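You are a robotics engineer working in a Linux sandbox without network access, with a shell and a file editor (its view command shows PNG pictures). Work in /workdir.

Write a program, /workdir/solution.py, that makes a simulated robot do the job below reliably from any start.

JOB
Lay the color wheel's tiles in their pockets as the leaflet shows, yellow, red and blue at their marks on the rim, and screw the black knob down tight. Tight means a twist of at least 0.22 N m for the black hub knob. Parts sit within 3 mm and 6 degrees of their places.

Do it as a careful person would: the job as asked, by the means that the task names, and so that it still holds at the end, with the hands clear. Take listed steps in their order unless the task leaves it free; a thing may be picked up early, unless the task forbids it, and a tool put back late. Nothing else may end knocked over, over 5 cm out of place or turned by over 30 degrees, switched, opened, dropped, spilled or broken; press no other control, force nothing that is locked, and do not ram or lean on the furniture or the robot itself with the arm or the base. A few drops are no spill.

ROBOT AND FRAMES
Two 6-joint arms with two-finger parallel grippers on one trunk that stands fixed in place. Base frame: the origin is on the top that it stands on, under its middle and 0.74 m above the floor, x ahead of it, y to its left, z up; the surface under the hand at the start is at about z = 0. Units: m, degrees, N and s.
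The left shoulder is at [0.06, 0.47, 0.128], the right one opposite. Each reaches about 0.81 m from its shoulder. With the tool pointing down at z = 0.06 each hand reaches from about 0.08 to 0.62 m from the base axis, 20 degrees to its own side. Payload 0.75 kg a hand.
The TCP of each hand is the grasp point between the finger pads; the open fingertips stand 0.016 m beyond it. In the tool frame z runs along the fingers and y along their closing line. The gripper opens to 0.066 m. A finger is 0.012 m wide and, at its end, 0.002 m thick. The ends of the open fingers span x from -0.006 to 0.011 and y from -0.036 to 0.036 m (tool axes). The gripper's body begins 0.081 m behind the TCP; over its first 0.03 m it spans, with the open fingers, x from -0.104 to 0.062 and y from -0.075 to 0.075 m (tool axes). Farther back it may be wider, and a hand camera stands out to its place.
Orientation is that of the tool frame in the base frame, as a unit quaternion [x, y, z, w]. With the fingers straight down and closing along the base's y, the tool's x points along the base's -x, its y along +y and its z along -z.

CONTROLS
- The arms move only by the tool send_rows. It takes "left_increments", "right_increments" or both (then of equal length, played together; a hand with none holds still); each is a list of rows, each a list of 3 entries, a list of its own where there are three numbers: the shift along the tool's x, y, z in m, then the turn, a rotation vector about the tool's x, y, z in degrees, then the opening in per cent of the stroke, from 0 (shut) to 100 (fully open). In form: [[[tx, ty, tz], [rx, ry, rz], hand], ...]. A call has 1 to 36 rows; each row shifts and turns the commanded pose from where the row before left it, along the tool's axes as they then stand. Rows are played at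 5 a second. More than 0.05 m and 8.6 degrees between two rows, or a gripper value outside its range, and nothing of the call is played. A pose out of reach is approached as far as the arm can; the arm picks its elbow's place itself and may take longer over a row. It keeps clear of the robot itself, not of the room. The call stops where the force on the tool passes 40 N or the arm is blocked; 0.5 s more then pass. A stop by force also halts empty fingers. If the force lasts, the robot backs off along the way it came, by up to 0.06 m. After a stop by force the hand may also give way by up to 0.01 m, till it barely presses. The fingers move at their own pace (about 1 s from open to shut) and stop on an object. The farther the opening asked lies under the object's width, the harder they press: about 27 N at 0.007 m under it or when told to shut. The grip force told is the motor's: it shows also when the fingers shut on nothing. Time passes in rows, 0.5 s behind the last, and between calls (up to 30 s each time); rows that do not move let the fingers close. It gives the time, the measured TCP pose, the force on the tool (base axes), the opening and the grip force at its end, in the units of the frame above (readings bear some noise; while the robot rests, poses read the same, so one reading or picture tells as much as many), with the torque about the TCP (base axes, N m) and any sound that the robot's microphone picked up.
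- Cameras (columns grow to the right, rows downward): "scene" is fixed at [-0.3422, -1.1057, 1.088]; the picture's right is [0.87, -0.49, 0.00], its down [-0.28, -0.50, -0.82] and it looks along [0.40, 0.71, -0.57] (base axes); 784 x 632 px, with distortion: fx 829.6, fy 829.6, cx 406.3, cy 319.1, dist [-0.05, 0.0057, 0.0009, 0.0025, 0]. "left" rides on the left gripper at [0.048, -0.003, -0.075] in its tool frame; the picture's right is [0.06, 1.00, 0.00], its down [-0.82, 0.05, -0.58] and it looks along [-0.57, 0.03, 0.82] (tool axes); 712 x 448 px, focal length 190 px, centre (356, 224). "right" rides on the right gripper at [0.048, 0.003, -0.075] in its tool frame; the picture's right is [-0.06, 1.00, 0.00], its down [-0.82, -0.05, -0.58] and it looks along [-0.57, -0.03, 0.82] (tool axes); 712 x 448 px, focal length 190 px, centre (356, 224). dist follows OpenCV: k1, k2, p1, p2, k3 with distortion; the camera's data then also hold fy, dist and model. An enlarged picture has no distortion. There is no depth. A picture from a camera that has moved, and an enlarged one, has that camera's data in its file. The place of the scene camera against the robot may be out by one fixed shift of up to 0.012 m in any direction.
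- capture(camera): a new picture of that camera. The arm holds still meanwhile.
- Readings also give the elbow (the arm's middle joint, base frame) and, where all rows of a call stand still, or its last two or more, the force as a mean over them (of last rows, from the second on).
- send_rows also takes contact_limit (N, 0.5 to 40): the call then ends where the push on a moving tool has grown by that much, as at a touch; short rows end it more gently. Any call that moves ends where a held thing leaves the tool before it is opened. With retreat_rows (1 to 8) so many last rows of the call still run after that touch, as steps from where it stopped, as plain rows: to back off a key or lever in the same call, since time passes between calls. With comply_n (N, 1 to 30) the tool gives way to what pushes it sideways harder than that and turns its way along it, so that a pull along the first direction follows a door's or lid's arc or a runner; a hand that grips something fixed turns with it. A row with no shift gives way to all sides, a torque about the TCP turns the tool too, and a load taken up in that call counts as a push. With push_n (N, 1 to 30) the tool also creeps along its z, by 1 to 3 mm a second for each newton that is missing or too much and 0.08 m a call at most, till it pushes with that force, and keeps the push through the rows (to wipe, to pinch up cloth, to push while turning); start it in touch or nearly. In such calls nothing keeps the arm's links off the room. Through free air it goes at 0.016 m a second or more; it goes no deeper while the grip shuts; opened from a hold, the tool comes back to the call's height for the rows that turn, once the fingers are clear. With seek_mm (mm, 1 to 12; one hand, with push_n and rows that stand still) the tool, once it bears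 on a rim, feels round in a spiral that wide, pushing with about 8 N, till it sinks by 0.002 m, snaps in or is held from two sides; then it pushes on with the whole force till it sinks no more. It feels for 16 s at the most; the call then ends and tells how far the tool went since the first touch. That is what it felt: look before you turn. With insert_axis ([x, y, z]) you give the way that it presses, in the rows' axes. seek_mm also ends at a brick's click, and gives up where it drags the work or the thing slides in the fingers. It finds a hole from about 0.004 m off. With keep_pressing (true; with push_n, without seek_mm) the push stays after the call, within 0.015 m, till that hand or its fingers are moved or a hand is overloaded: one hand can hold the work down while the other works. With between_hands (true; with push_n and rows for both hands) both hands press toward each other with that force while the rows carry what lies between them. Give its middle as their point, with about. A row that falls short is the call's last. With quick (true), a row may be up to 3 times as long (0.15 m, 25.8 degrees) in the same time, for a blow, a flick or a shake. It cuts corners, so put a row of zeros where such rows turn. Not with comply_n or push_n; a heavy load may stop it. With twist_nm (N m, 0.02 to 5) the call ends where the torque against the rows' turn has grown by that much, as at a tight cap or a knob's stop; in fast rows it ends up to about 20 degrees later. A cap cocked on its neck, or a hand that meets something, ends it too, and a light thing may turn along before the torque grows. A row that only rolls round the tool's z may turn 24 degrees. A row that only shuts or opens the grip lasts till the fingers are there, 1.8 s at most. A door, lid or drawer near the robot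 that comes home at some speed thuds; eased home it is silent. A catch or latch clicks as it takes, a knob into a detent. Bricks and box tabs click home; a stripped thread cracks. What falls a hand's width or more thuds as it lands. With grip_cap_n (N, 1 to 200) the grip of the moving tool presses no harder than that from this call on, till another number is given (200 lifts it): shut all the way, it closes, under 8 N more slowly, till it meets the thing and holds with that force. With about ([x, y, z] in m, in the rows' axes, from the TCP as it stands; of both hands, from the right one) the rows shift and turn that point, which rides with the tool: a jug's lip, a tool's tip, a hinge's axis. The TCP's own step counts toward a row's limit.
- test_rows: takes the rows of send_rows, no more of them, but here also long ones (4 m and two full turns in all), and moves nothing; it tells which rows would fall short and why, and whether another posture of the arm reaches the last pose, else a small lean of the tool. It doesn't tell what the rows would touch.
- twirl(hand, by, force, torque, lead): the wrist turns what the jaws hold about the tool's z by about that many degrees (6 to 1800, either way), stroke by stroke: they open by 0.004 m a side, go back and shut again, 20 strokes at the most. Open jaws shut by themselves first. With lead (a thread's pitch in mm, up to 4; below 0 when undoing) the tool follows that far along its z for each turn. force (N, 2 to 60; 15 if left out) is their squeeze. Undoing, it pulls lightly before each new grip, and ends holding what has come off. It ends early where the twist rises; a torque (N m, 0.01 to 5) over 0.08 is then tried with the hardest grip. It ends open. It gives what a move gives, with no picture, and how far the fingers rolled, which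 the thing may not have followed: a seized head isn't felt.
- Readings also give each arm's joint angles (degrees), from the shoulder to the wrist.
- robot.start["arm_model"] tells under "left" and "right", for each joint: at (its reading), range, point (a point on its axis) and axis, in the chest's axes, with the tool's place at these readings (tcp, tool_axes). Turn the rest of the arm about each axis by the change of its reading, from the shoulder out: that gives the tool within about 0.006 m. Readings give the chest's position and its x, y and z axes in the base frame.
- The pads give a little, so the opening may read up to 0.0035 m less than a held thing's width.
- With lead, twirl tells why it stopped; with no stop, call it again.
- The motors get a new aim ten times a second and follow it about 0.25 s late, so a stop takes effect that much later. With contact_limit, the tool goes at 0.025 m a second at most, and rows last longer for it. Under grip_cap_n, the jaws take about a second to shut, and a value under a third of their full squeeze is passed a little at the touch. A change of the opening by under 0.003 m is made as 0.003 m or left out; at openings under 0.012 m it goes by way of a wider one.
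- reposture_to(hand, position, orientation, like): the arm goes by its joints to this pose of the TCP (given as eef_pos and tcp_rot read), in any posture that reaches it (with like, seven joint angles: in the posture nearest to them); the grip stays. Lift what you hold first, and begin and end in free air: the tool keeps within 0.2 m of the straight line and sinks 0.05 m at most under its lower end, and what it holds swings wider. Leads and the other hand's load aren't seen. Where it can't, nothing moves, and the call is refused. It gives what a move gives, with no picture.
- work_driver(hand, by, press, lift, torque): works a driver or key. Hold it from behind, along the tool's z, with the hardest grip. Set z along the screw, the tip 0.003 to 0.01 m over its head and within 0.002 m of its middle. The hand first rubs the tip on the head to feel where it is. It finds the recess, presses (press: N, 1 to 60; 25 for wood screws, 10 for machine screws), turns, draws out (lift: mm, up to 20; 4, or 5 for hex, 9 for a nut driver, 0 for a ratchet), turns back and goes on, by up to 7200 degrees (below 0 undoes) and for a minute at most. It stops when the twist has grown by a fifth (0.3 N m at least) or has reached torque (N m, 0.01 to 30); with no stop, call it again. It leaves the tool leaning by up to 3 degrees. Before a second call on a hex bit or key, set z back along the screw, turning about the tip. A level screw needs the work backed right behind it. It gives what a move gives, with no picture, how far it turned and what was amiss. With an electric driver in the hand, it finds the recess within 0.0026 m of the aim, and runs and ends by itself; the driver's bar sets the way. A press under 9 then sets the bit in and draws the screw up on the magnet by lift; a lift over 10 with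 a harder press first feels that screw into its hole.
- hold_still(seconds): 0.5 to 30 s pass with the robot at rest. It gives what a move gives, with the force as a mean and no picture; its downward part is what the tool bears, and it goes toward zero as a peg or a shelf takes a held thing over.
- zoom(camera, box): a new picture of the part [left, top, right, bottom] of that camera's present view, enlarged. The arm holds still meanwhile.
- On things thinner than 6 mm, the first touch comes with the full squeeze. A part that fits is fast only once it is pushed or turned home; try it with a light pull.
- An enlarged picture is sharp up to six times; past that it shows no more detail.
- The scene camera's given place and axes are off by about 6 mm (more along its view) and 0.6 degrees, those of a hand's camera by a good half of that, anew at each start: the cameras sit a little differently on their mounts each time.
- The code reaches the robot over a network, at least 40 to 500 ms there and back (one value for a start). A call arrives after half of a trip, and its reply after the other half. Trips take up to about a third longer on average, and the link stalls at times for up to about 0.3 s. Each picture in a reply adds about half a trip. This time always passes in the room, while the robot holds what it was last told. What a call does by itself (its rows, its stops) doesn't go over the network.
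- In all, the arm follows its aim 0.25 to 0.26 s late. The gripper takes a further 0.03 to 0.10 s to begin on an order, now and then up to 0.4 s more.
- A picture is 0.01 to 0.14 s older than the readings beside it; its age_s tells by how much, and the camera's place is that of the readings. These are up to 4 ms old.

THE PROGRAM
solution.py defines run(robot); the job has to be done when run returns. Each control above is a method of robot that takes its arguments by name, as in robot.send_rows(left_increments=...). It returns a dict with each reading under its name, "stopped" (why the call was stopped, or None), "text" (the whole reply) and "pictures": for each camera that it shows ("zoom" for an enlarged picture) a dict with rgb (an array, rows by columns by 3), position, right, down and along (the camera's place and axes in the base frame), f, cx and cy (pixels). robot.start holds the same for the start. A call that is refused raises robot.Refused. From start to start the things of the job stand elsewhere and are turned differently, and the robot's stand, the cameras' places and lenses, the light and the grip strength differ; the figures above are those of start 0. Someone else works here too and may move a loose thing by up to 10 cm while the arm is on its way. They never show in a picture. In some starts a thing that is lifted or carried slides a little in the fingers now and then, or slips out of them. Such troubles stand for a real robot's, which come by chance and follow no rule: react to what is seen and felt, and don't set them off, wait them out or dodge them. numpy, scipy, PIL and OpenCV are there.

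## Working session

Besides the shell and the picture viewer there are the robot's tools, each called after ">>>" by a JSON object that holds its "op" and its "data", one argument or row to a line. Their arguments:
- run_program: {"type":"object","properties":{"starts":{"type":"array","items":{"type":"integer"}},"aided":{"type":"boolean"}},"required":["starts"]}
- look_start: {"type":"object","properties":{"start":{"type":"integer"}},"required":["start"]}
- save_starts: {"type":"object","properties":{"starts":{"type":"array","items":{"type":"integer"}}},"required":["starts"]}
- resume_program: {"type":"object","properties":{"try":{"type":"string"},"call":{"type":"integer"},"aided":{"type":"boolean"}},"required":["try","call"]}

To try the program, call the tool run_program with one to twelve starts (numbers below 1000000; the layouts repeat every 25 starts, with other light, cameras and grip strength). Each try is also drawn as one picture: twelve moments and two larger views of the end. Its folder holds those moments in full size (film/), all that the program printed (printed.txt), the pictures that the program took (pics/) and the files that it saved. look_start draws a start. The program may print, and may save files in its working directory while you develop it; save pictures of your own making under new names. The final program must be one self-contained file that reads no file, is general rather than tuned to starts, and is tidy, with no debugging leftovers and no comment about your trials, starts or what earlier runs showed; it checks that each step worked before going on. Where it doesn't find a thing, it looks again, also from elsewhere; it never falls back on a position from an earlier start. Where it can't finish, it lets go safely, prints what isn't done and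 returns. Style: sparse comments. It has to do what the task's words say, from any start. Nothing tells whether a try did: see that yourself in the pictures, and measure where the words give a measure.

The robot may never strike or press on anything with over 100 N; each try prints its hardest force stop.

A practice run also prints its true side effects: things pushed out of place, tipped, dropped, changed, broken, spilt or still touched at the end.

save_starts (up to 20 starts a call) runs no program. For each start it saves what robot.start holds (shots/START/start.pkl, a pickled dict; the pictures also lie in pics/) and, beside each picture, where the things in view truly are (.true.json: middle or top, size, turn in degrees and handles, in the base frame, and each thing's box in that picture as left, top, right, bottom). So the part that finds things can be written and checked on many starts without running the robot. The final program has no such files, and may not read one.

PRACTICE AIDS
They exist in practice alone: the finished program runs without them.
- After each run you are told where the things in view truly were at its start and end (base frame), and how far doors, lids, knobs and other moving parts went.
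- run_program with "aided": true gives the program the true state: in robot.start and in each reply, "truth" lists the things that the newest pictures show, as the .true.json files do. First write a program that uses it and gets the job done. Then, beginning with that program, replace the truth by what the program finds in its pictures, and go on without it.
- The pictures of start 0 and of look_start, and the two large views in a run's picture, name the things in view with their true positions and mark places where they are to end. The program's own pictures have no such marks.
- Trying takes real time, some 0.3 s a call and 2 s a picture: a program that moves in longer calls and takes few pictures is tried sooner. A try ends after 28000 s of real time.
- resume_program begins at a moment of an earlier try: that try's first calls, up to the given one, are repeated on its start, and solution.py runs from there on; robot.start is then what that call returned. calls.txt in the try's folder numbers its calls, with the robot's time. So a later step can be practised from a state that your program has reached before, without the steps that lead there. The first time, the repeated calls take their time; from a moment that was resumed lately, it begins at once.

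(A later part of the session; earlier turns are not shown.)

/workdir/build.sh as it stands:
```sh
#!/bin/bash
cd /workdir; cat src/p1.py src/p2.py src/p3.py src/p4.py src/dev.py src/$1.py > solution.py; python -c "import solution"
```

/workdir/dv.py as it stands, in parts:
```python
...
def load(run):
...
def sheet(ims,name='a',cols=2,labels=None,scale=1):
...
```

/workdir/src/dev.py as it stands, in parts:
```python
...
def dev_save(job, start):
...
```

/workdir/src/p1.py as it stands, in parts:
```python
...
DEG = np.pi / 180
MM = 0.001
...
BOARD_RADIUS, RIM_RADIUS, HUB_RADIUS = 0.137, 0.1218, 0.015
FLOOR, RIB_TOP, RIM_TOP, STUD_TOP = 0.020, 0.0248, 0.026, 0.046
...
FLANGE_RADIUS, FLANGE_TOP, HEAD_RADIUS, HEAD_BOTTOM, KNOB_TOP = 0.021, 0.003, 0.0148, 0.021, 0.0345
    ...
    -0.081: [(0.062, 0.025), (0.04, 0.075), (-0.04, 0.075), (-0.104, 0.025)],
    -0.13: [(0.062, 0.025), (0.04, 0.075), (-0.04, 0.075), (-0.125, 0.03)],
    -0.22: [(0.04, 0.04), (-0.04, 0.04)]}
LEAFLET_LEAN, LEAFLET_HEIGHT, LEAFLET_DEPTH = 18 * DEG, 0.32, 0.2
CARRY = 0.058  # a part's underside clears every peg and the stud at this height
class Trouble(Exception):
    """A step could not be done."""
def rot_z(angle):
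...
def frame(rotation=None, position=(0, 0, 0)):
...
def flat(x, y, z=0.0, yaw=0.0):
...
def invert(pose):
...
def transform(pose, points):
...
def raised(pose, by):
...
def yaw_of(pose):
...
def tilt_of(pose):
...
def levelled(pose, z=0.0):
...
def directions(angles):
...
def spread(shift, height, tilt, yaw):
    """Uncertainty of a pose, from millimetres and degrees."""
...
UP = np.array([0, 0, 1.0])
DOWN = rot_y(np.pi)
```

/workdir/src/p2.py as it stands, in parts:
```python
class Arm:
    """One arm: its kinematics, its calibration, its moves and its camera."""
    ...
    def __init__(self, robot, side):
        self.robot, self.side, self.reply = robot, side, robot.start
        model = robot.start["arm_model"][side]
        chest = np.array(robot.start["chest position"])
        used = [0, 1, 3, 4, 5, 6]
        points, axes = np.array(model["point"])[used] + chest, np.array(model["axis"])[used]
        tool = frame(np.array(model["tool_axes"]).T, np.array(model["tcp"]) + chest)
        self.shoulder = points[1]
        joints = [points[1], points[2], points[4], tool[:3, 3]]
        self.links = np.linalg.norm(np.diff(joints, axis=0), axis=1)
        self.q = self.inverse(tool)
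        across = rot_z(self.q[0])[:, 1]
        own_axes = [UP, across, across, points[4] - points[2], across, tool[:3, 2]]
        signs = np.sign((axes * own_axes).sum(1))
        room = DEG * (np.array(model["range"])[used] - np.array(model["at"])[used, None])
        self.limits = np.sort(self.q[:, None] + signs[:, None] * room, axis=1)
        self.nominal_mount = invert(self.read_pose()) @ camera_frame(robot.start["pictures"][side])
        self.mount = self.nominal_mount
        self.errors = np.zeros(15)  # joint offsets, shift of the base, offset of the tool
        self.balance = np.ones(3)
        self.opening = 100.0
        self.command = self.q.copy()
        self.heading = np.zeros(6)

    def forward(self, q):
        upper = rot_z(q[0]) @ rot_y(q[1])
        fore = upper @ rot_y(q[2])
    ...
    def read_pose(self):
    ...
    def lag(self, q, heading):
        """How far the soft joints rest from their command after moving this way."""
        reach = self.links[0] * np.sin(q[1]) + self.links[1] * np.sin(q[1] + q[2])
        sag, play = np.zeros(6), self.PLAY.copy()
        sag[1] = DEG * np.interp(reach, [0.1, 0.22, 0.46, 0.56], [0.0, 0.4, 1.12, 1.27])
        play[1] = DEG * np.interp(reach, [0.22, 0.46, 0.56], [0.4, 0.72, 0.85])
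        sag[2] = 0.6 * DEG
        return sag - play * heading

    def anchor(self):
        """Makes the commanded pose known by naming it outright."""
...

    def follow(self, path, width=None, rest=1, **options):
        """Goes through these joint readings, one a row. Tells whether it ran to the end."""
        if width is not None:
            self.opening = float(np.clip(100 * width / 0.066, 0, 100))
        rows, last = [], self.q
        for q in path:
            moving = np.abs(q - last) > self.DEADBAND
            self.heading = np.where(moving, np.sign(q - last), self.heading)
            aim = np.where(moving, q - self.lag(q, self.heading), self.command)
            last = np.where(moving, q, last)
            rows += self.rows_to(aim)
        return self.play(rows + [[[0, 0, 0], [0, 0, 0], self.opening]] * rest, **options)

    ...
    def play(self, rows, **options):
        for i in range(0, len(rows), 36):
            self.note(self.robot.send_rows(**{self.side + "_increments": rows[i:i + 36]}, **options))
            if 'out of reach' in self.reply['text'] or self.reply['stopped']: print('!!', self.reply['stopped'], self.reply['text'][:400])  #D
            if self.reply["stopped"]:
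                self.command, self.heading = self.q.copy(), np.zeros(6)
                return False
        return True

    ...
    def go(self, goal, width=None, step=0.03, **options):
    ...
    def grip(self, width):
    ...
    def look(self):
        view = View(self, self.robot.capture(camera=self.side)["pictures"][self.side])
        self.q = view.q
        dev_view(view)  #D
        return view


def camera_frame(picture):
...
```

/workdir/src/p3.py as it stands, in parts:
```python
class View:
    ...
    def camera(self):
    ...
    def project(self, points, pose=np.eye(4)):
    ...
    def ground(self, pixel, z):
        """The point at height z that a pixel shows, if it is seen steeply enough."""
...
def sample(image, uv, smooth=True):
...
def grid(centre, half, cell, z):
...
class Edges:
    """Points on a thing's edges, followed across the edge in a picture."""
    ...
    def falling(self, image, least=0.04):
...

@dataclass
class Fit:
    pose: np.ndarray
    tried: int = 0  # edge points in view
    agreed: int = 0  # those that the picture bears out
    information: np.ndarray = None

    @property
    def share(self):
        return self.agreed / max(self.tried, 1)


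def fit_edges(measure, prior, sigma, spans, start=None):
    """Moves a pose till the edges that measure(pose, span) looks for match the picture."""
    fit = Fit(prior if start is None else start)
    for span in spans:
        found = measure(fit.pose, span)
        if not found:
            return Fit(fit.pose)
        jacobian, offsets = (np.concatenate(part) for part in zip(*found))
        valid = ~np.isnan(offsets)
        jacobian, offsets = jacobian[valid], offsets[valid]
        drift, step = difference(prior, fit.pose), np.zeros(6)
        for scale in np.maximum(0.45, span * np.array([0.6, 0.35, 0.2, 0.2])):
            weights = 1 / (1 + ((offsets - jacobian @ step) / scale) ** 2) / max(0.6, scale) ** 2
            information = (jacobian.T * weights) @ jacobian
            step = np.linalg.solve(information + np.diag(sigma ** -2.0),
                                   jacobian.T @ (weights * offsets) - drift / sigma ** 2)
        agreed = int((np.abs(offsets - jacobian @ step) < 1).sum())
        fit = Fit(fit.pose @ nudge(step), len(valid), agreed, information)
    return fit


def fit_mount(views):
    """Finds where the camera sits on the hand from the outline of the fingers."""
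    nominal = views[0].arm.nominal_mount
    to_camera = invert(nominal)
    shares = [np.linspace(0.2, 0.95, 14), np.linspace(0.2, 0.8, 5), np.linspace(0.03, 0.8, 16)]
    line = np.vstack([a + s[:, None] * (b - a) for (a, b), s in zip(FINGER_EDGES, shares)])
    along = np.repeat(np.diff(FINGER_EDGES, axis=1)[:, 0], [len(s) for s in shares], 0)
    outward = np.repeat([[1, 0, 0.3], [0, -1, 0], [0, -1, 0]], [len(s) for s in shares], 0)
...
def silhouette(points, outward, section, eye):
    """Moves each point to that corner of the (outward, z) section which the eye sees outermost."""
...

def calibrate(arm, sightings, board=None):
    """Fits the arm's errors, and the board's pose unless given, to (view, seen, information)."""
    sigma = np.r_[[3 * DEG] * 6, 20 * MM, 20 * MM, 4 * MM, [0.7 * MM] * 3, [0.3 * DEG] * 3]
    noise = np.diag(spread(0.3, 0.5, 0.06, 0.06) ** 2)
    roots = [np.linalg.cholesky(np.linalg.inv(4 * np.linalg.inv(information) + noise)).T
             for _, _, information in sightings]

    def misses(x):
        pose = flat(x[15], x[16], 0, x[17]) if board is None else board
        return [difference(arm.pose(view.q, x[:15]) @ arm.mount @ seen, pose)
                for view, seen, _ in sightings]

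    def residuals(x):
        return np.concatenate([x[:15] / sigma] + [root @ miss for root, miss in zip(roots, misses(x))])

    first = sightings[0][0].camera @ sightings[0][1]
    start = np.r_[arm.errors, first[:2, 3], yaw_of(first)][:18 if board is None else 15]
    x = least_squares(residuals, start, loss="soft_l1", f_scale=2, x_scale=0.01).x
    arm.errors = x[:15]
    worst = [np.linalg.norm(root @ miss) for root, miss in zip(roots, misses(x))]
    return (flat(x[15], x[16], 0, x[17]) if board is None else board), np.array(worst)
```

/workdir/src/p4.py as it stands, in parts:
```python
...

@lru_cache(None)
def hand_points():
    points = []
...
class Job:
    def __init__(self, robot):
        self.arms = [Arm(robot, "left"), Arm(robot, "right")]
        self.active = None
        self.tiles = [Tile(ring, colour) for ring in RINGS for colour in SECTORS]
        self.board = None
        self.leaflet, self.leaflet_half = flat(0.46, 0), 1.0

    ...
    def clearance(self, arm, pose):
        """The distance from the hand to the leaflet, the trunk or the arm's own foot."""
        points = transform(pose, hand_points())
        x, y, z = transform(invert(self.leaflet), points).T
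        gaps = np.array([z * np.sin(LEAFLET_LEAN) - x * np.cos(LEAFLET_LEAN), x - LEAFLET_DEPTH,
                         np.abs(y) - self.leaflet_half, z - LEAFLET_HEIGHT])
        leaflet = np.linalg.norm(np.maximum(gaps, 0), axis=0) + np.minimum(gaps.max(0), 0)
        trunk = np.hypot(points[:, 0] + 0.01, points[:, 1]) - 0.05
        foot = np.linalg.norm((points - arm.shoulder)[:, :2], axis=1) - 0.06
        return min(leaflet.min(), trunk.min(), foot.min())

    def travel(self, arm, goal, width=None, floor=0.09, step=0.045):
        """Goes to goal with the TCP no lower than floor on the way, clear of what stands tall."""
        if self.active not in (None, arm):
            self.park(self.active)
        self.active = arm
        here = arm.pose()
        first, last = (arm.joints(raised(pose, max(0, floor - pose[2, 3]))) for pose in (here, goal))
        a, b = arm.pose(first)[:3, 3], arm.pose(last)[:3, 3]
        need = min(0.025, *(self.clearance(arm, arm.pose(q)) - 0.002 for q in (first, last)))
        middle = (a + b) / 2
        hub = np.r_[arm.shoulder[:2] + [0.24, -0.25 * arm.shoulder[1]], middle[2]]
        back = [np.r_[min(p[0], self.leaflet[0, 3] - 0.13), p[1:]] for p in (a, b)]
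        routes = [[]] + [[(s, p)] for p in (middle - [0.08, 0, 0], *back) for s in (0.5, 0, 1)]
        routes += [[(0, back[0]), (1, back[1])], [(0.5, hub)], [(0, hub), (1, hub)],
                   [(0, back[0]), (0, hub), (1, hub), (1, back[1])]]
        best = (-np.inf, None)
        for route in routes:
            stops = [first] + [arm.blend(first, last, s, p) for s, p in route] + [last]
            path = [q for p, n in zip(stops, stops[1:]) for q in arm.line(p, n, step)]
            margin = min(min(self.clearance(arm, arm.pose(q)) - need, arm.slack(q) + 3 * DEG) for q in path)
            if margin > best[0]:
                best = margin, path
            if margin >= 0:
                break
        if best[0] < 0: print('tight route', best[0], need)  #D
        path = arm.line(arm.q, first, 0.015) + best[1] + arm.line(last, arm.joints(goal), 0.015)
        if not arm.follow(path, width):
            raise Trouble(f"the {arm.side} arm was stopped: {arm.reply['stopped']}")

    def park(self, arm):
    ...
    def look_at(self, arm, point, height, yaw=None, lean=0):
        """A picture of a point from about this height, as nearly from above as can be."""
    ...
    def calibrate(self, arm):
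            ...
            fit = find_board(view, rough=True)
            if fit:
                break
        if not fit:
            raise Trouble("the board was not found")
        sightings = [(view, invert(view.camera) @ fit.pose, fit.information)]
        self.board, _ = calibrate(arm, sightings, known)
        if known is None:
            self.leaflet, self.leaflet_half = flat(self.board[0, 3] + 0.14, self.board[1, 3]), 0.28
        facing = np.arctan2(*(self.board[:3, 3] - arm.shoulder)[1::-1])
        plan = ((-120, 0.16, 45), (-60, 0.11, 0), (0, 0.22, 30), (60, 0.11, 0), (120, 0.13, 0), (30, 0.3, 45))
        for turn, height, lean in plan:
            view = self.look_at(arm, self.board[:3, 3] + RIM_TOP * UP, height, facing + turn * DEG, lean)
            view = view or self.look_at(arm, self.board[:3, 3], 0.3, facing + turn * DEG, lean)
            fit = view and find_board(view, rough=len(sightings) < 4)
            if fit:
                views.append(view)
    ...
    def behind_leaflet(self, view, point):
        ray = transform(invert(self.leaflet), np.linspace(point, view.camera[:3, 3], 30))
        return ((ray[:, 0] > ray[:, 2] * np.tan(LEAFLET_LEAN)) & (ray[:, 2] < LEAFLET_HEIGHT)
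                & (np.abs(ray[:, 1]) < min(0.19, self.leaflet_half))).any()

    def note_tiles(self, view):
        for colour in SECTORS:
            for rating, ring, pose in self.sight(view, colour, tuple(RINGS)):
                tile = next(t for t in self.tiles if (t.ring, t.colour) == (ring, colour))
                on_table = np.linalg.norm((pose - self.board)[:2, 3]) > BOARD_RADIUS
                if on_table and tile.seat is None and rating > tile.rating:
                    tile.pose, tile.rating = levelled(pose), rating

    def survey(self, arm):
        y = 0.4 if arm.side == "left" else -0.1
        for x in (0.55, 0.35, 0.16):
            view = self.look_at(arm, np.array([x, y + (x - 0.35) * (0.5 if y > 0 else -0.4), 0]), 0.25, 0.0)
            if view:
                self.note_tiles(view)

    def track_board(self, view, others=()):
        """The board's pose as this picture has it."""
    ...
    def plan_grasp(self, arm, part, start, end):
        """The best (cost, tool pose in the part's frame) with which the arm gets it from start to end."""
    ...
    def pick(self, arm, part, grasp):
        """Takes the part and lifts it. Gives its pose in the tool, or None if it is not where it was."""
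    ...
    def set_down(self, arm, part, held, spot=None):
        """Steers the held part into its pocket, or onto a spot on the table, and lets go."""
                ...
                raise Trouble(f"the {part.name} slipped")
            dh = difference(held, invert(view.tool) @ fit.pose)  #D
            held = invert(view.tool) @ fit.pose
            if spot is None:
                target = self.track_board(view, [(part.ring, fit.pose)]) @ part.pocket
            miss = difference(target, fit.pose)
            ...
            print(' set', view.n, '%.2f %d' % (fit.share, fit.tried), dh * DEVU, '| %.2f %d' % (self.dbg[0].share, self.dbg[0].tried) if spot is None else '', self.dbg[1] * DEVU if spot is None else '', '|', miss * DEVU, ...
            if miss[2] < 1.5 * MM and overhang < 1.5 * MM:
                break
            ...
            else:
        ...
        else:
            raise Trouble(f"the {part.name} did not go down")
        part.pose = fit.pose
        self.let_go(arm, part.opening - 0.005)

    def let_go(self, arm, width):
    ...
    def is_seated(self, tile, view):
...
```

>>> {"op": "run_program", "data": {
  "starts": [3]
}}

```text
start 3: the program ran to its end; ended at 96 s after 101 calls; force stops 0; side effects: none; picture: runs/011_start3/film.png
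truly, at the start (base frame, m): round wheel board middle [0.356, 0.148, 0.023], turned -94.0 degrees; light yellow tile middle [0.227, 0.515, 0.012], turned 100.0 degrees; light orange tile middle [0.175, -0.012, 0.012], turned -97.0 degrees; light red tile middle [0.089, -0.088, 0.012], turned 86.0 degrees; light purple tile middle [0.286, 0.335, 0.012], turned 98.0 degrees; light blue tile middle [0.286, -0.089, 0.012], turned -101.0 degrees; light green tile middle [0.261, 0.442, 0.012], turned -137.0 degrees; bright yellow tile middle [0.413, 0.354, 0.012], turned -108.0 degrees; bright orange tile middle [0.479, -0.067, 0.012], turned -89.0 degrees; bright red tile middle [0.342, 0.352, 0.012], turned -90.0 degrees; bright purple tile middle [0.361, -0.058, 0.012], turned -80.0 degrees; bright blue tile middle [0.484, 0.352, 0.012], turned -100.0 degrees; bright green tile middle [0.419, -0.058, 0.012], turned -90.0 degrees; dark yellow tile middle [0.439, -0.203, 0.012], turned -94.0 degrees; dark orange tile middle [0.36, 0.481, 0.012], turned -87.0 degrees; dark red tile middle [0.599, 0.425, 0.012], turned 20.0 degrees
truly, at the end (base frame, m): round wheel board middle [0.356, 0.148, 0.023], turned -94.0 degrees; light yellow tile middle [0.227, 0.515, 0.012], turned 100.0 degrees; light orange tile middle [0.175, -0.012, 0.012], turned -97.0 degrees; light red tile middle [0.089, -0.088, 0.012], turned 86.0 degrees; light purple tile middle [0.286, 0.335, 0.012], turned 98.0 degrees; light blue tile middle [0.286, -0.089, 0.012], turned -101.0 degrees; light green tile middle [0.261, 0.442, 0.012], turned -137.0 degrees; bright yellow tile middle [0.413, 0.354, 0.012], turned -108.0 degrees; bright orange tile middle [0.479, -0.067, 0.012], turned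 -89.0 degrees; bright red tile middle [0.342, 0.352, 0.012], turned -90.0 degrees; bright purple tile middle [0.361, -0.058, 0.012], turned -80.0 degrees; bright blue tile middle [0.484, 0.352, 0.012], turned -100.0 degrees; bright green tile middle [0.419, -0.058, 0.012], turned -90.0 degrees; dark yellow tile middle [0.439, -0.203, 0.012], turned -94.0 degrees; dark orange tile middle [0.36, 0.481, 0.012], turned -87.0 degrees; dark red tile middle [0.599, 0.425, 0.012], turned 20.0 degrees
  0.02 -0.04 -0.00 -0.08  0.00] [-0.02  0.68  0.58  0.02  0.29 -0.20]
4 -0.15 [ 0.06  0.00 -0.03  0.01 -0.18  0.05] [ 0.04  0.68  0.55  0.02  0.26 -0.15]
2  1.20 [-0.03  0.02  0.84  0.08 -0.28 -0.03] [ 0.01  0.70  0.19  0.10 -0.02 -0.17]
2  0.10 [ 0.03 -0.03  0.34 -0.01 -0.20  0.03] [ 0.05  0.67  0.42  0.09 -0.22 -0.14]
2  0.10 [ 0.01 -0.01  0.05 -0.09 -0.01  0.01] [ 0.06  0.66  0.37  0.00 -0.23 -0.14]
2  0.10 [-0.04  0.01  0.32  0.02 -0.28 -0.04] [ 0.02  0.67  0.59  0.03 -0.51 -0.18]
2  0.10 [0.03 0.00 0.01 0.05 0.79 0.05] [ 0.05  0.67  0.49  0.08  0.28 -0.13]
2  0.10 [-0.01 -0.00 -0.02  0.01  0.01 -0.01] [ 0.04  0.67  0.37  0.09  0.29 -0.14]
2  0.10 [-0.00  0.01 -0.00  0.00 -0.06 -0.00] [ 0.04  0.68  0.27  0.09  0.23 -0.14]
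2  0.10 [-0.03  0.03  0.01 -0.01 -0.17 -0.04] [ 0.00  0.71  0.19  0.08  0.06 -0.18]
2  0.10 [-0.00 -0.00  0.04  0.00 -0.07 -0.00] [ 0.00  0.71  0.12  0.09 -0.01 -0.18]
2 -1.10 [ 0.02  0.00 -0.81  0.01  0.40 -0.00] [ 0.02  0.72  0.41  0.10  0.39 -0.18]
2 -0.10 [-0.00  0.02 -0.04 -0.00 -0.05 -0.00] [ 0.02  0.74  0.47  0.09  0.34 -0.18]
2 -0.10 [-0.02  0.01 -0.06  0.01 -0.10 -0.02] [-0.00  0.75  0.51  0.10  0.24 -0.21]
2 -0.10 [ 0.01  0.02 -0.05 -0.00  0.00  0.01] [ 0.01  0.77  0.56  0.10  0.25 -0.20]
2 -0.10 [-0.00  0.00 -0.03 -0.01 -0.01  0.00] [ 0.01  0.77  0.63  0.09  0.24 -0.20]
0  0.70 [ 0.39 -0.02  0.02 -0.01 -0.09  0.04] [-0.30  0.75  0.65  0.08  0.15 -0.16]
0  0.07 [ 0.01 -0.01 -0.01 -0.00 -0.01  0.00] [-0.36  0.74  0.63  0.08  0.14 -0.15]
0  0.07 [ 0.04  0.00 -0.03 -0.00 -0.01  0.01] [-0.39  0.74  0.61  0.08  0.12 -0.14]
0  0.07 [ 0.17  0.00  0.01 -0.03 -0.04  0.05] [-0.29  0.75  0.62  0.05  0.08 -0.10]
0  0.07 [ 0.03  0.01 -0.01 -0.00 -0.01  0.02] [-0.33  0.76  0.61  0.05  0.07 -0.07]
0  0.07 [ 0.01  0.00 -0.02 -0.00  0.01  0.01] [-0.39  0.76  0.58  0.05  0.08 -0.07]
0  0.07 [ 0.19  0.05 -0.08  0.00 -0.21  0.02] [-0.27  0.80  0.50  0.05 -0.13 -0.04]
3  0.70 [ 0.15 -0.04  0.01  0.41  0.44 -0.02] [-0.12  0.76  0.51 -0.25  0.30 -0.06]
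3  0.15 [ 0.07  0.01  0.01 -0.01 -0.19  0.01] [-0.05  0.77  0.52 -0.41  0.12 -0.05]
3  0.15 [ 0.01 -0.01  0.03  0.01 -0.04  0.00] [-0.04  0.76  0.56 -0.55  0.08 -0.05]
3  0.15 [ 0.01  0.02 -0.05  0.28 -0.09  0.22] [-0.04  0.77  0.51 -0.41 -0.01  0.17]
3  0.15 [ 0.00 -0.01  0.09  0.37 -0.01 -0.01] [-0.04  0.76  0.60 -0.20 -0.02  0.16]
3  0.15 [-0.00  0.00 -0.00  0.01  0.01 -0.01] [-0.04  0.76  0.59 -0.34 -0.02  0.15]
3  0.15 [ 0.06 -0.02  0.05  0.29 -0.01  0.06] [ 0.02  0.74  0.64 -0.20 -0.03  0.21]
```

```bash
cd /workdir; sed 's/  */ /g' runs/011_start3/printed.txt
```

```text
1 -3.00 [ 0.04 -1.74 0.12 -0.01 -0.25 0.03] [-0.07 1.42 0.13 -0.07 0.22 -0.22]
1 3.00 [-0.01 1.69 0.08 0.18 -0.03 -0.00] [-0.08 0.11 0.21 0.11 0.19 -0.23]
1 -3.00 [-0.01 -1.82 0.09 -0.09 -0.05 -0.03] [-0.10 1.28 0.30 0.01 0.14 -0.26]
1 3.00 [ 0.04 1.80 0.58 -0.12 -0.32 0.07] [-0.05 0.09 0.89 -0.10 -0.18 -0.20]
1 0.30 [ 0.03 0.10 0.07 -0.02 -0.26 0.01] [-0.02 -0.11 0.96 -0.12 -0.44 -0.19]
1 0.30 [-0.00 0.84 -0.10 0.05 0.55 -0.00] [-0.03 0.43 0.86 -0.07 0.12 -0.19]
4 0.60 [-0.01 0.01 -0.01 -0.00 0.00 -0.01] [-0.04 0.44 0.85 -0.07 -0.48 -0.20]
4 0.15 [ 0.04 0.07 -0.13 0.10 0.76 0.04] [ 0.00 0.51 0.72 0.03 0.13 -0.16]
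4 0.15 [-0.00 0.02 -0.03 0.00 -0.00 -0.00] [ 0.00 0.53 0.69 0.03 -0.02 -0.16]
4 0.15 [-0.00 0.00 -0.00 0.01 0.00 -0.01] [ 0.00 0.53 0.69 0.04 -0.17 -0.17]
4 0.15 [-0.00 0.01 0.00 0.00 -0.00 -0.00] [-0.00 0.55 0.69 0.04 -0.32 -0.17]
4 0.15 [ 0.03 0.00 0.08 -0.23 0.35 0.01] [ 0.03 0.55 0.77 -0.19 -0.13 -0.17]
4 0.15 [ 0.01 0.01 -0.02 -0.00 0.00 0.01] [ 0.04 0.56 0.75 -0.19 -0.27 -0.16]
4 0.15 [-0.02 -0.00 -0.03 0.22 0.12 -0.01] [ 0.02 0.56 0.72 0.03 -0.30 -0.17]
4 -0.60 [ 0.00 0.04 -0.02 0.02 -0.34 -0.01] [ 0.02 0.60 0.70 0.05 -0.05 -0.18]
4 -0.15 [-0.00 0.02 -0.03 0.00 0.00 -0.00] [ 0.02 0.62 0.67 0.05 0.11 -0.18]
4 -0.15 [ 0.00 0.03 -0.03 -0.01 -0.00 -0.00] [ 0.02 0.65 0.64 0.05 0.25 -0.18]
4 -0.15 [-0.05 0.01 -0.02 -0.03 -0.18 -0.02] [-0.03 0.66 0.62 0.02 0.23 -0.20]
4 -0.15 [ 0.01 0.02 -0.04 -0.00 -0.08 0.00] [-0.02 0.68 0.58 0.02 0.29 -0.20]
4 -0.15 [ 0.06 0.00 -0.03 0.01 -0.18 0.05] [ 0.04 0.68 0.55 0.02 0.26 -0.15]
2 1.20 [-0.03 0.02 0.84 0.08 -0.28 -0.03] [ 0.01 0.70 0.19 0.10 -0.02 -0.17]
2 0.10 [ 0.03 -0.03 0.34 -0.01 -0.20 0.03] [ 0.05 0.67 0.42 0.09 -0.22 -0.14]
2 0.10 [ 0.01 -0.01 0.05 -0.09 -0.01 0.01] [ 0.06 0.66 0.37 0.00 -0.23 -0.14]
2 0.10 [-0.04 0.01 0.32 0.02 -0.28 -0.04] [ 0.02 0.67 0.59 0.03 -0.51 -0.18]
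2 0.10 [0.03 0.00 0.01 0.05 0.79 0.05] [ 0.05 0.67 0.49 0.08 0.28 -0.13]
2 0.10 [-0.01 -0.00 -0.02 0.01 0.01 -0.01] [ 0.04 0.67 0.37 0.09 0.29 -0.14]
2 0.10 [-0.00 0.01 -0.00 0.00 -0.06 -0.00] [ 0.04 0.68 0.27 0.09 0.23 -0.14]
2 0.10 [-0.03 0.03 0.01 -0.01 -0.17 -0.04] [ 0.00 0.71 0.19 0.08 0.06 -0.18]
2 0.10 [-0.00 -0.00 0.04 0.00 -0.07 -0.00] [ 0.00 0.71 0.12 0.09 -0.01 -0.18]
2 -1.10 [ 0.02 0.00 -0.81 0.01 0.40 -0.00] [ 0.02 0.72 0.41 0.10 0.39 -0.18]
2 -0.10 [-0.00 0.02 -0.04 -0.00 -0.05 -0.00] [ 0.02 0.74 0.47 0.09 0.34 -0.18]
2 -0.10 [-0.02 0.01 -0.06 0.01 -0.10 -0.02] [-0.00 0.75 0.51 0.10 0.24 -0.21]
2 -0.10 [ 0.01 0.02 -0.05 -0.00 0.00 0.01] [ 0.01 0.77 0.56 0.10 0.25 -0.20]
2 -0.10 [-0.00 0.00 -0.03 -0.01 -0.01 0.00] [ 0.01 0.77 0.63 0.09 0.24 -0.20]
0 0.70 [ 0.39 -0.02 0.02 -0.01 -0.09 0.04] [-0.30 0.75 0.65 0.08 0.15 -0.16]
0 0.07 [ 0.01 -0.01 -0.01 -0.00 -0.01 0.00] [-0.36 0.74 0.63 0.08 0.14 -0.15]
0 0.07 [ 0.04 0.00 -0.03 -0.00 -0.01 0.01] [-0.39 0.74 0.61 0.08 0.12 -0.14]
0 0.07 [ 0.17 0.00 0.01 -0.03 -0.04 0.05] [-0.29 0.75 0.62 0.05 0.08 -0.10]
0 0.07 [ 0.03 0.01 -0.01 -0.00 -0.01 0.02] [-0.33 0.76 0.61 0.05 0.07 -0.07]
0 0.07 [ 0.01 0.00 -0.02 -0.00 0.01 0.01] [-0.39 0.76 0.58 0.05 0.08 -0.07]
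0 0.07 [ 0.19 0.05 -0.08 0.00 -0.21 0.02] [-0.27 0.80 0.50 0.05 -0.13 -0.04]
3 0.70 [ 0.15 -0.04 0.01 0.41 0.44 -0.02] [-0.12 0.76 0.51 -0.25 0.30 -0.06]
3 0.15 [ 0.07 0.01 0.01 -0.01 -0.19 0.01] [-0.05 0.77 0.52 -0.41 0.12 -0.05]
3 0.15 [ 0.01 -0.01 0.03 0.01 -0.04 0.00] [-0.04 0.76 0.56 -0.55 0.08 -0.05]
3 0.15 [ 0.01 0.02 -0.05 0.28 -0.09 0.22] [-0.04 0.77 0.51 -0.41 -0.01 0.17]
3 0.15 [ 0.00 -0.01 0.09 0.37 -0.01 -0.01] [-0.04 0.76 0.60 -0.20 -0.02 0.16]
3 0.15 [-0.00 0.00 -0.00 0.01 0.01 -0.01] [-0.04 0.76 0.59 -0.34 -0.02 0.15]
3 0.15 [ 0.06 -0.02 0.05 0.29 -0.01 0.06] [ 0.02 0.74 0.64 -0.20 -0.03 0.21]
```

```bash
cd /workdir; cat > t4.py <<'E'
from dv import *
np.set_printoptions(precision=4)
d,job,view=load('010')
def tri(*obs):
    V=[(view(n),np.array(u,float)) for n,u in obs]
    r=least_squares(lambda X:np.concatenate([v.project(X[None])[0]-u for v,u in V]),[.55,.15,.1]);print(r.x,np.abs(r.fun).max())
tri((7,(281,52)),(9,(340,77)))
tri((7,(499,87)),(8,(408,88)))
tri((8,(156,123)),(9,(334,224)))
tri((7,(424,262)),(8,(329,226)))
print(job.board[:3,3])
# hand outline in scene pictures
def sproj(p,X):
    C=transform(invert(camera_frame(p)),X);K=np.array([[p['f'],0,p['cx']],[0,p.get('fy',p['f']),p['cy']],[0,0,1]])
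    return cv2.projectPoints(C.reshape(-1,3),np.zeros(3),np.zeros(3),K,np.array(p.get('dist',[0]*5),float))[0].reshape(-1,2)
o=[]
for s,h in((7,'right'),(7,'left'),(1,'right'),(22,'right'),(6,'right'),(23,'left')):
    st=pickle.load(open(f'shots/{s}/start.pkl','rb'));p=st['pictures']['scene'];a=Arm(types.SimpleNamespace(start=st),h)
    uv=sproj(p,transform(a.read_pose(),hand_points()));c=(uv.min(0)+uv.max(0))/2;r=np.ptp(uv,axis=0).max()*.6;z=450/(2*r)
    im=cv2.warpAffine((255*(p['rgb']/255)**.6).astype(np.uint8),np.array([[z,0,225-z*c[0]],[0,z,225-z*c[1]]]),(450,450),flags=cv2.INTER_CUBIC)
    zs=hand_points()[:,2]
    for u,zz in zip((uv-c)*z+225,zs):cv2.circle(im,(int(u[0]),int(u[1])),2,{0:(255,255,0),-.05:(0,255,255),-.081:(0,255,0),-.13:(255,0,0),-.22:(255,0,255)}[round(zz,3)],-1)
    o.append(im)
sheet(o,cols=3)
E
python t4.py
```

```text
[ 0.5553 -0.0829 -0.0104] 0.3224146006804176
[0.5254 0.3468 0.0085] 0.7744565619599655
[ 0.6920 -0.0612  0.2668] 0.11132173046846106
[0.6648 0.3539 0.2697] 0.3157090746449569
[0.3501 0.1427 0.0000]
```

View /workdir/tmp/a.png

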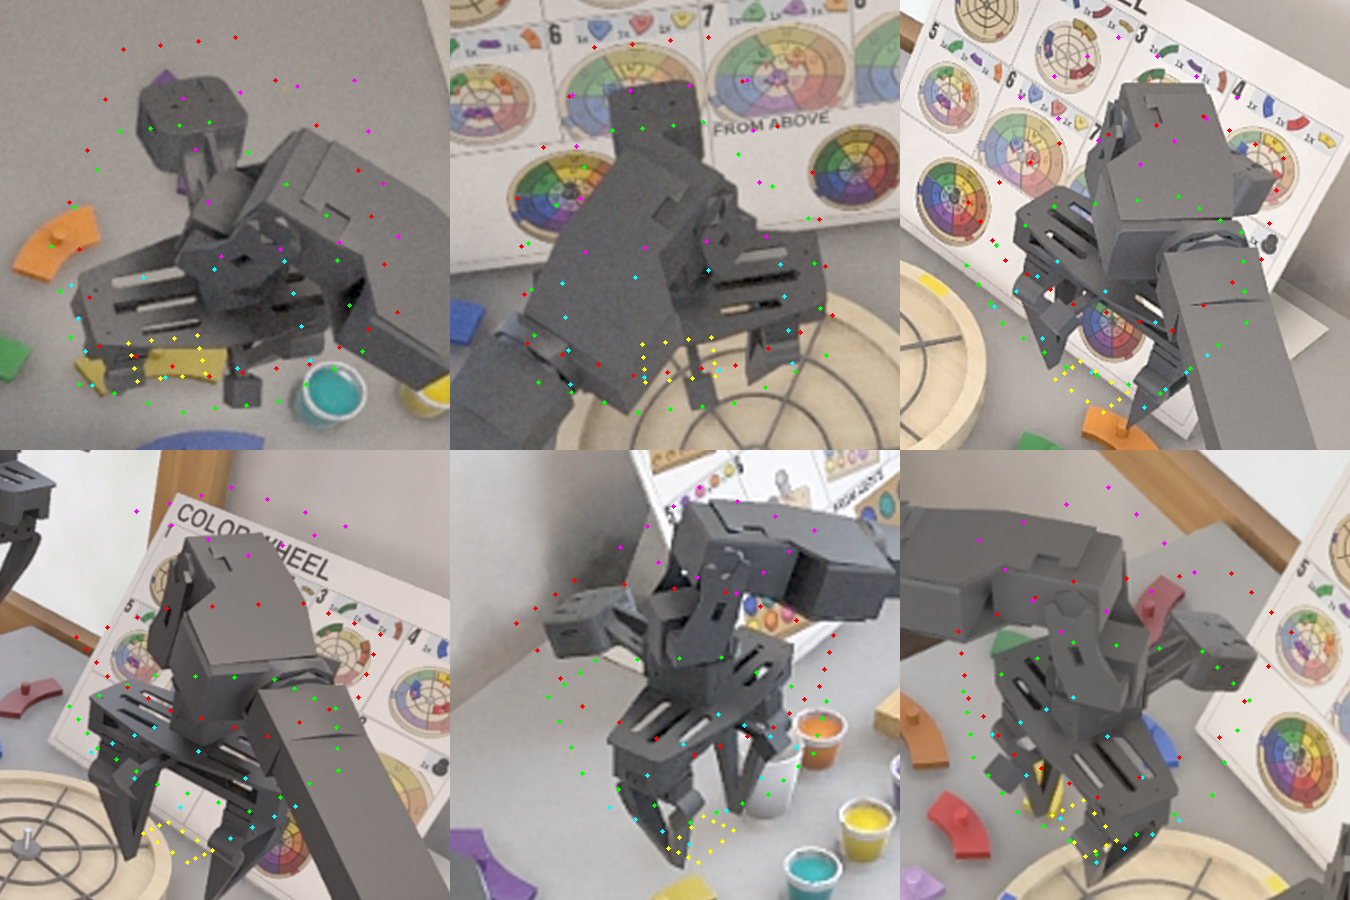

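```bash
cd /workdir && python - <<'E'
def sub(f,a,b,n=1):
    s=open(f).read();assert a in s,(f,a);open(f,'w').write(s.replace(a,b))
sub('src/p1.py','(-0.125, 0.03)','(-0.108, 0.025)')
sub('src/p1.py','LEAFLET_LEAN, LEAFLET_HEIGHT, LEAFLET_DEPTH = 18 * DEG, 0.32, 0.2','LEAFLET_HEIGHT, LEAFLET_DEPTH = 0.29, 0.22')
sub('src/p2.py','''        self.heading = np.zeros(6)

    def forward''','''        self.heading = np.zeros(6)
        self.bias, self.fresh = np.zeros(6), np.zeros(6, bool)

    def forward''')
sub('src/p2.py','''        sag[2] = 0.6 * DEG
        return sag - play * heading''','''        sag[2] = 0.45 * DEG
        return sag + self.bias - play * heading''')
sub('src/p2.py','''    def follow(self, path, width=None, rest=1, **options):''','''    def follow(self, path, width=None, rest=1, touching=False, **options):''')
sub('src/p2.py','''        return self.play(rows + [[[0, 0, 0], [0, 0, 0], self.opening]] * rest, **options)''','''        self.fresh = (np.abs(last - self.q) > 0.5 * DEG) & (not touching)
        return self.play(rows + [[[0, 0, 0], [0, 0, 0], self.opening]] * rest, **options)''')
sub('src/p2.py','''                self.command, self.heading = self.q.copy(), np.zeros(6)
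''','''                self.command, self.heading = self.q.copy(), np.zeros(6)
                self.fresh[:] = False
''')
sub('src/p2.py','''        self.q = view.q
''','''        self.q = view.q
        surprise = self.q - self.command - self.lag(self.q, self.heading)
        self.bias += 0.25 * self.fresh * np.clip(surprise, -0.6 * DEG, 0.6 * DEG)
        self.fresh[:] = False
''')
s=open('src/p3.py').read()
s=s.replace('def calibrate(arm, sightings','''@dataclass
class Leaflet:
    """The standing leaflet: the middle of its foot, x pointing behind it."""
    pose: np.ndarray
    half: float
    lean: float = 20 * DEG

    def distance(self, points):
        x, y, z = transform(invert(self.pose), points).T
        gaps = np.array([z * np.sin(self.lean) - x * np.cos(self.lean), x - LEAFLET_DEPTH,
                         np.abs(y) - self.half, z - LEAFLET_HEIGHT])
        return np.linalg.norm(np.maximum(gaps, 0), axis=0) + np.minimum(gaps.max(0), 0)


def find_leaflet(view, board):
    """Finds the white sheet's foot behind the board, and then its two sides."""
    white, free = np.log(view.rgb.min(2) + 20), np.float32(view.free)

    def contrast(pose, points, inward):
        total = 0
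        for reach in (0.003, 0.005):
            a, b = (view.project(points + side * reach * np.array(inward), pose) for side in (1, -1))
            step = np.clip(sample(white, a) - sample(white, b), -0.25, 0.25)
            total = total + (step * sample(free, a) * sample(free, b)).mean(-1)
        return total / 2

    x, y = np.meshgrid(np.arange(0.13, 0.32, 0.002), np.linspace(-0.16, 0.16, 40), indexing="ij")
    frames = [flat(*board[:2, 3], 0, yaw * DEG) for yaw in range(-15, 16)]
    scores = np.array([contrast(pose, np.dstack([x, y, 0 * x]), (1, 0, 0)) for pose in frames])
    if scores.max() < 0.1:
        return None
    i, j = np.unravel_index(scores.argmax(), scores.shape)
    foot = frames[i] @ flat(x[j, 0], 0)
    y, up = np.meshgrid(np.arange(0.1, 0.36, 0.002), np.linspace(0.005, 0.13, 25), indexing="ij")
    leans = np.arange(12, 38) * DEG
    scores = np.array([[contrast(foot, np.dstack([up * np.sin(lean), side * y, up * np.cos(lean)]),
                                 (0, -side, 0)) for side in (1, -1)] for lean in leans])
    k = scores.max(2).sum(1).argmax()
    left, right = np.where(scores[k].max(1) > 0.08, y[scores[k].argmax(1), 0], 0.28)
    lean = leans[k] - 2 * DEG if scores[k].max(1).min() > 0.08 else Leaflet.lean
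    print('leaflet', foot[:2, 3] / MM, '%.1f' % (yaw_of(foot) / DEG), '%.3f %.3f %.0f' % (left, right, lean / DEG), scores[k].max(1) * 100)  #D
    return Leaflet(foot @ flat(0, (left - right) / 2), (left + right) / 2, lean)


def fit_knob(views, prior, sigma, spans, start=None):
    """Fits the dark outline of the knob's flange and head."""
    rays = directions(np.arange(48) * 7.5 * DEG)
    bodies = ((FLANGE_RADIUS, 0, FLANGE_TOP), (HEAD_RADIUS, HEAD_BOTTOM, KNOB_TOP - 0.001),
              (0.009, FLANGE_TOP, HEAD_BOTTOM))

    def measure(pose, span):
        found = []
        for view in views:
            seen = invert(view.camera) @ pose
            eye = invert(seen)[:3, 3]
            for body in bodies[:2]:
                radius, low, high = body
                points = silhouette(radius * rays, rays, [(0, low), (0, high)], eye)
                alone = np.ones(len(rays), bool)
                for other, *heights in set(bodies) - {body}:
                    for z in np.linspace(*heights, 4):
                        crossing = points + (eye - points) * ((z - points[:, 2:]) / (eye[2] - points[:, 2:]))
                        alone &= np.hypot(crossing[:, 0], crossing[:, 1]) > other + 0.001
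                edges = Edges(view, seen, points[alone], rays[alone], view.free, span)
                found += edges.falling(-np.log(view.rgb.max(2) + 40), 0.06)
        return found

    return fit_edges(measure, prior, sigma, spans, start)


def knob_guesses(view, z, free):
    """Poses of a knob standing at z under each dark patch of about its size."""
    grey = cv2.GaussianBlur(view.rgb.max(2), (0, 0), 1)
    size = 2 * int(0.035 * view.f / (view.camera[2, 3] - z)) + 1
    around = cv2.morphologyEx(grey, cv2.MORPH_CLOSE, np.ones((2 * size + 1,) * 2, np.uint8))
    dark = np.uint8((grey < 0.6 * around) & (np.linalg.norm(view.chroma, axis=2) < 0.3)) & free
    dark = cv2.morphologyEx(dark, cv2.MORPH_OPEN, np.ones((5, 5), np.uint8))
    _, _, stats, middles = cv2.connectedComponentsWithStats(dark)
    for area, middle in zip(stats[1:, 4], middles[1:]):
        spot = view.ground(middle, z + 0.014)
        if spot is not None and 6e-4 < area * (transform(invert(view.camera), spot)[2] / view.f) ** 2 < 4e-3:
            yield flat(spot[0], spot[1], z)


def calibrate(arm, sightings''')
open('src/p3.py','w').write(s)

f='src/p4.py'
sub(f,'self.leaflet, self.leaflet_half = flat(0.46, 0), 1.0','self.leaflet = Leaflet(flat(0.46, 0), 1.0)')
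s=open(f).read()
a=s.index('        x, y, z = transform(invert(self.leaflet), points).T');b=s.index('        trunk = ')
s=s[:a]+s[b:]
s=s.replace('min(leaflet.min(), trunk','min(self.leaflet.distance(points).min(), trunk').replace('self.leaflet[0, 3] - 0.13','self.leaflet.pose[0, 3] - 0.13')
s=s.replace('self.leaflet, self.leaflet_half = flat(self.board[0, 3] + 0.14, self.board[1, 3]), 0.28','self.leaflet = Leaflet(flat(self.board[0, 3] + 0.14, self.board[1, 3]), 0.28)')
a=s.index('        ray = transform(invert(self.leaflet)');b=s.index('    def note_tiles')
s=s[:a]+'''        return self.leaflet.distance(np.linspace(point + 0.02 * UP, view.camera[:3, 3], 30)).min() < 0

'''+s[b:]
a=s.index('            if miss[2] < 1.5 * MM and overhang');b=s.index('''        else:
            raise Trouble(f"the {part.name} did not go down")''')
s=s[:a]+'''            if miss[2] < 1.8 * MM and overhang < 1.3 * MM:
                break
            if level is None or level > 0.02:
                level = 0.0095 if overhang < 8 * MM else CARRY - FLOOR
            elif level > 0:
                tries += 1
                level = -0.001 if overhang < (1.1 + 0.3 * tries) * MM else level
            else:
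                level = level - 0.001 if level > -0.0025 and overhang < 3.5 * MM else 0.0095
            arm.go(raised(target, level) @ invert(held), step=0.004 if level < 0 else 0.008, touching=level < 0)
'''+s[b:]
s+='''    def relay_spots(self, part):
        """Free places on the table between the arms, as poses of the part, roomiest first."""
        cells = grid((0.3, 0.0), 0.32, 0.004, 0)
        free = (np.linalg.norm(cells - self.board[:3, 3], axis=2) > BOARD_RADIUS) & (cells[..., 0] > 0.06)
        free &= self.leaflet.distance(cells.reshape(-1, 3)).reshape(free.shape) > 0
        free = np.uint8(free)
        for other in self.tiles + [self.knob]:
            if other is not part and other.pose is not None:
                corners = (transform(other.pose, other.outline) - cells[0, 0])[:, :2] / 0.004
                cv2.fillPoly(free, [np.int32(np.round(corners))], 0)
        room = cv2.distanceTransform(free, cv2.DIST_L2, 5) * 0.004
        spots = cells[::2, ::2].reshape(-1, 3)
        reach = np.max([np.linalg.norm((spots - arm.shoulder)[:, :2], axis=1) for arm in self.arms], axis=0)
        spots, reach = spots[reach < 0.6], reach[reach < 0.6]
        rated = []
        for yaw in np.arange(24) * 15 * DEG:
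            outline = spots[:, None] + part.outline[::2] @ rot_z(yaw).T
            gap = sample(room, (outline - cells[0, 0])[..., :2] / 0.004).min(1)
            rating = (np.minimum(gap, 0.025) - 0.5 * np.maximum(0, reach - 0.55)
                      - 0.3 * np.maximum(0, 0.17 - spots[:, 0]))
            rating[gap < 0.007] = -np.inf
            rated += [(rating[k], flat(*spots[k], yaw)) for k in np.argsort(-rating)[:2] if rating[k] > -1]
        return [spot for _, spot in sorted(rated, key=lambda item: -item[0])]

    def plan_move(self, part):
        """The arm and grasp for the part's next move, and the spot where it changes hands, if it must."""
        goal = self.board @ part.pocket
        plans = [(*self.plan_grasp(arm, part, part.pose, goal), arm, None) for arm in self.arms]
        if min(plan[0] for plan in plans) > 2.5:
            for arm, other in (self.arms, self.arms[::-1]):
                if self.plan_grasp(arm, part, part.pose, part.pose)[1] is None:
                    continue
                for spot in self.relay_spots(part)[:8]:
                    cost, grasp = self.plan_grasp(arm, part, part.pose, spot)
                    plans.append((2 + cost + self.plan_grasp(other, part, spot, goal)[0], grasp, arm, spot))
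        cost, grasp, arm, spot = min(plans, key=lambda plan: plan[0])
        if cost == np.inf:
            raise Trouble(f"no arm can take the {part.name} to its place")
        print(part.name, arm.side, '%.1f' % cost, 'turn %.0f tilt %.0f' % (yaw_of(grasp @ frame(DOWN)) / DEG, tilt_of(grasp) / DEG), part.pose[:3, 3] / MM, None if spot is None else spot[:2, 3] / MM)  #D
        return arm, grasp, spot


'''
s=s.replace('''@lru_cache(None)
def hand_points''','''class Knob:
    """The hub knob, held by its head."""

    name, ring = "knob", None
    grip_point = np.array([0.0, 0.029])
    opening, thickness = 0.046, (0.023, 0.033)
    pocket = flat(0, 0, STUD_TOP)
    outline = FLANGE_RADIUS * directions(np.arange(24) * 15 * DEG)

    def __init__(self):
        self.pose, self.rating = None, 0.0

    def fit(self, views, prior, sigma, spans=(8, 5, 3, 2, 2), start=None):
        return fit_knob(views, prior, np.r_[sigma[:5], 1e-4], spans, start)


@lru_cache(None)
def hand_points''')
s=s.replace('''        self.board = None
''','''        self.knob = Knob()
        self.board = None
''')
s=s.replace('''    def survey(self, arm):''','''    def note_knob(self, view):
        for pose in knob_guesses(view, 0, view.free):
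            fit = self.knob.fit([view], pose, spread(8, 1, 0.2, 0))
            rating = 2 * fit.share - np.linalg.norm((pose - view.camera)[:3, 3])
            if fit.share > .6: print('knob?', view.n, fit.pose[:3, 3] / MM, '%.2f %d' % (fit.share, fit.tried))  #D
            if (fit.share > 0.75 and fit.tried > 30 and rating > self.knob.rating
                    and not self.behind_leaflet(view, pose[:3, 3])):
                self.knob.pose, self.knob.rating = levelled(fit.pose), rating

    def survey(self, arm):''').replace('''            if view:
                self.note_tiles(view)
''','''            if view:
                self.note_tiles(view)
                self.note_knob(view)
''')
open(f,'w').write(s)
E
cat > src/x1.py <<'E'
def run(robot):
    job = Job(robot); L, R = job.arms
    try:
        for a in job.arms: a.anchor()
        job.park(R)
        views = job.calibrate(L)
        view = job.look_at(L, job.board[:3, 3] + [0.15, 0, 0], 0.3, 0.0, 15)
        job.leaflet = find_leaflet(view, job.board) or job.leaflet
        for v in (views[0], view): job.note_tiles(v); job.note_knob(v)
        job.survey(L)
        for v in job.calibrate(R)[:1]: job.note_tiles(v); job.note_knob(v)
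        job.survey(R)
        print('missing', [t.name for t in job.tiles + [job.knob] if t.pose is None])
        for t in job.tiles:
            if t.pose is None: continue
            for k in range(3):
                arm, g, spot = job.plan_move(t)
                held = job.pick(arm, t, g)
                if held is None: job.let_go(arm, .066); break
                job.set_down(arm, t, held, spot)
                if spot is None:
                    arm.grip(.066)
                    job.is_seated(t, arm.look()); break
    except Exception: traceback.print_exc(file=__import__('sys').stdout)
    dev_save(job, robot.start)
    print('\n' * 3 + '.' * 1500)
E
./build.sh x1
```

```text
(no output)
```

>>> {"op": "run_program", "data": {
  "starts": [3]
}}

```text
start 3: the program ran to its end; ended at 229 s after 104 calls; force stops 0; side effects: cw dark blue is still touched; picture: runs/012_start3/film.png
truly, at the start (base frame, m): round wheel board middle [0.356, 0.148, 0.023], turned -94.0 degrees; light yellow tile middle [0.227, 0.515, 0.012], turned 100.0 degrees; light orange tile middle [0.175, -0.012, 0.012], turned -97.0 degrees; light red tile middle [0.089, -0.088, 0.012], turned 86.0 degrees; light purple tile middle [0.286, 0.335, 0.012], turned 98.0 degrees; light blue tile middle [0.286, -0.089, 0.012], turned -101.0 degrees; light green tile middle [0.261, 0.442, 0.012], turned -137.0 degrees; bright yellow tile middle [0.413, 0.354, 0.012], turned -108.0 degrees; bright orange tile middle [0.479, -0.067, 0.012], turned -89.0 degrees; bright red tile middle [0.342, 0.352, 0.012], turned -90.0 degrees; bright purple tile middle [0.361, -0.058, 0.012], turned -80.0 degrees; bright blue tile middle [0.484, 0.352, 0.012], turned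 -100.0 degrees; bright green tile middle [0.419, -0.058, 0.012], turned -90.0 degrees; dark yellow tile middle [0.439, -0.203, 0.012], turned -94.0 degrees; dark orange tile middle [0.36, 0.481, 0.012], turned -87.0 degrees; dark red tile middle [0.599, 0.425, 0.012], turned 20.0 degrees
truly, at the end (base frame, m): round wheel board middle [0.356, 0.148, 0.023], turned -94.0 degrees; light yellow tile middle [0.227, 0.515, 0.012], turned 100.0 degrees; light orange tile middle [0.175, -0.012, 0.012], turned -97.0 degrees; light red tile middle [0.089, -0.088, 0.012], turned 86.0 degrees; light purple tile middle [0.286, 0.335, 0.012], turned 98.0 degrees; light blue tile middle [0.286, -0.089, 0.012], turned -101.0 degrees; light green tile middle [0.261, 0.442, 0.012], turned -137.0 degrees; bright yellow tile middle [0.413, 0.354, 0.012], turned -108.0 degrees; bright orange tile middle [0.479, -0.067, 0.012], turned -89.0 degrees; bright purple tile middle [0.361, -0.058, 0.012], turned -80.0 degrees; bright blue tile middle [0.484, 0.352, 0.012], turned -100.0 degrees; bright green tile middle [0.419, -0.058, 0.012], turned -90.0 degrees; dark yellow tile middle [0.439, -0.203, 0.012], turned -94.0 degrees; dark red tile middle [0.599, 0.425, 0.012], turned 20.0 degrees; dark purple tile middle [0.545, -0.212, 0.012], turned 122.0 degrees; dark blue tile middle [0.312, 0.237, 0.032], turned 27.0 degrees
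0.0 -0.0] | [ 0.5 -0.6  9.9 -0.5  0.8  0.4] 1.0
 set 41 0.93 55 [-0.7 -0.3  0.9  0.4  1.7 -0.1] | 0.95 218 [-0.0 -0.1 -0.2  0.1  0.0  0.0] | [-1.2 -0.0  1.5  0.5  1.6  0.4] 1.4
 set 42 0.66 56 [-1.2 -0.6 -0.4  1.1  0.1  2.3] | 0.97 215 [ 0.1 -0.0 -0.2  0.1  0.0 -0.0] | [-2.0 -0.7  1.0  1.2  0.0  2.4] 4.1
 set 43 0.89 55 [ 0.8  0.2  0.2 -1.0  1.4 -1.9] | 0.96 231 [ 0.0 -0.0 -0.2  0.1  0.0  0.0] | [ 0.8  0.9  8.9 -0.8  1.3 -2.0] 2.8
 set 44 0.93 55 [ 0.2 -0.3 -0.4 -0.2 -0.1 -0.3] | 0.93 232 [-0.0  0.1  0.0  0.1  0.0  0.0] | [-1.0  1.0  9.4  0.1  0.0 -0.5] 1.7
 set 45 0.77 57 [-2.0  0.4 -1.8  0.4 -1.7 -0.2] | 0.96 224 [ 0.0 -0.1 -0.1  0.1  0.0 -0.0] | [-2.6  0.1 -1.0  0.2 -1.5  0.1] 2.6
Traceback (most recent call last):
  File "solution.py", line 1171, in run
    job.set_down(arm, t, held, spot)
    ~~~~~~~~~~~~^^^^^^^^^^^^^^^^^^^^
  File "solution.py", line 1082, in set_down
    raise Trouble(f"the {part.name} did not go down")
<run_path>.Trouble: the dark blue tile did not go down



.........................................................................................................................................................................................................................................................................................................................................................................................................................................................................................................................................................................................................................................................................................................................................................................................................................................................................................................................................................................................................................................................................................................................................................................................................................................................................................................................................................................................................................................................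...................................................................................................
```

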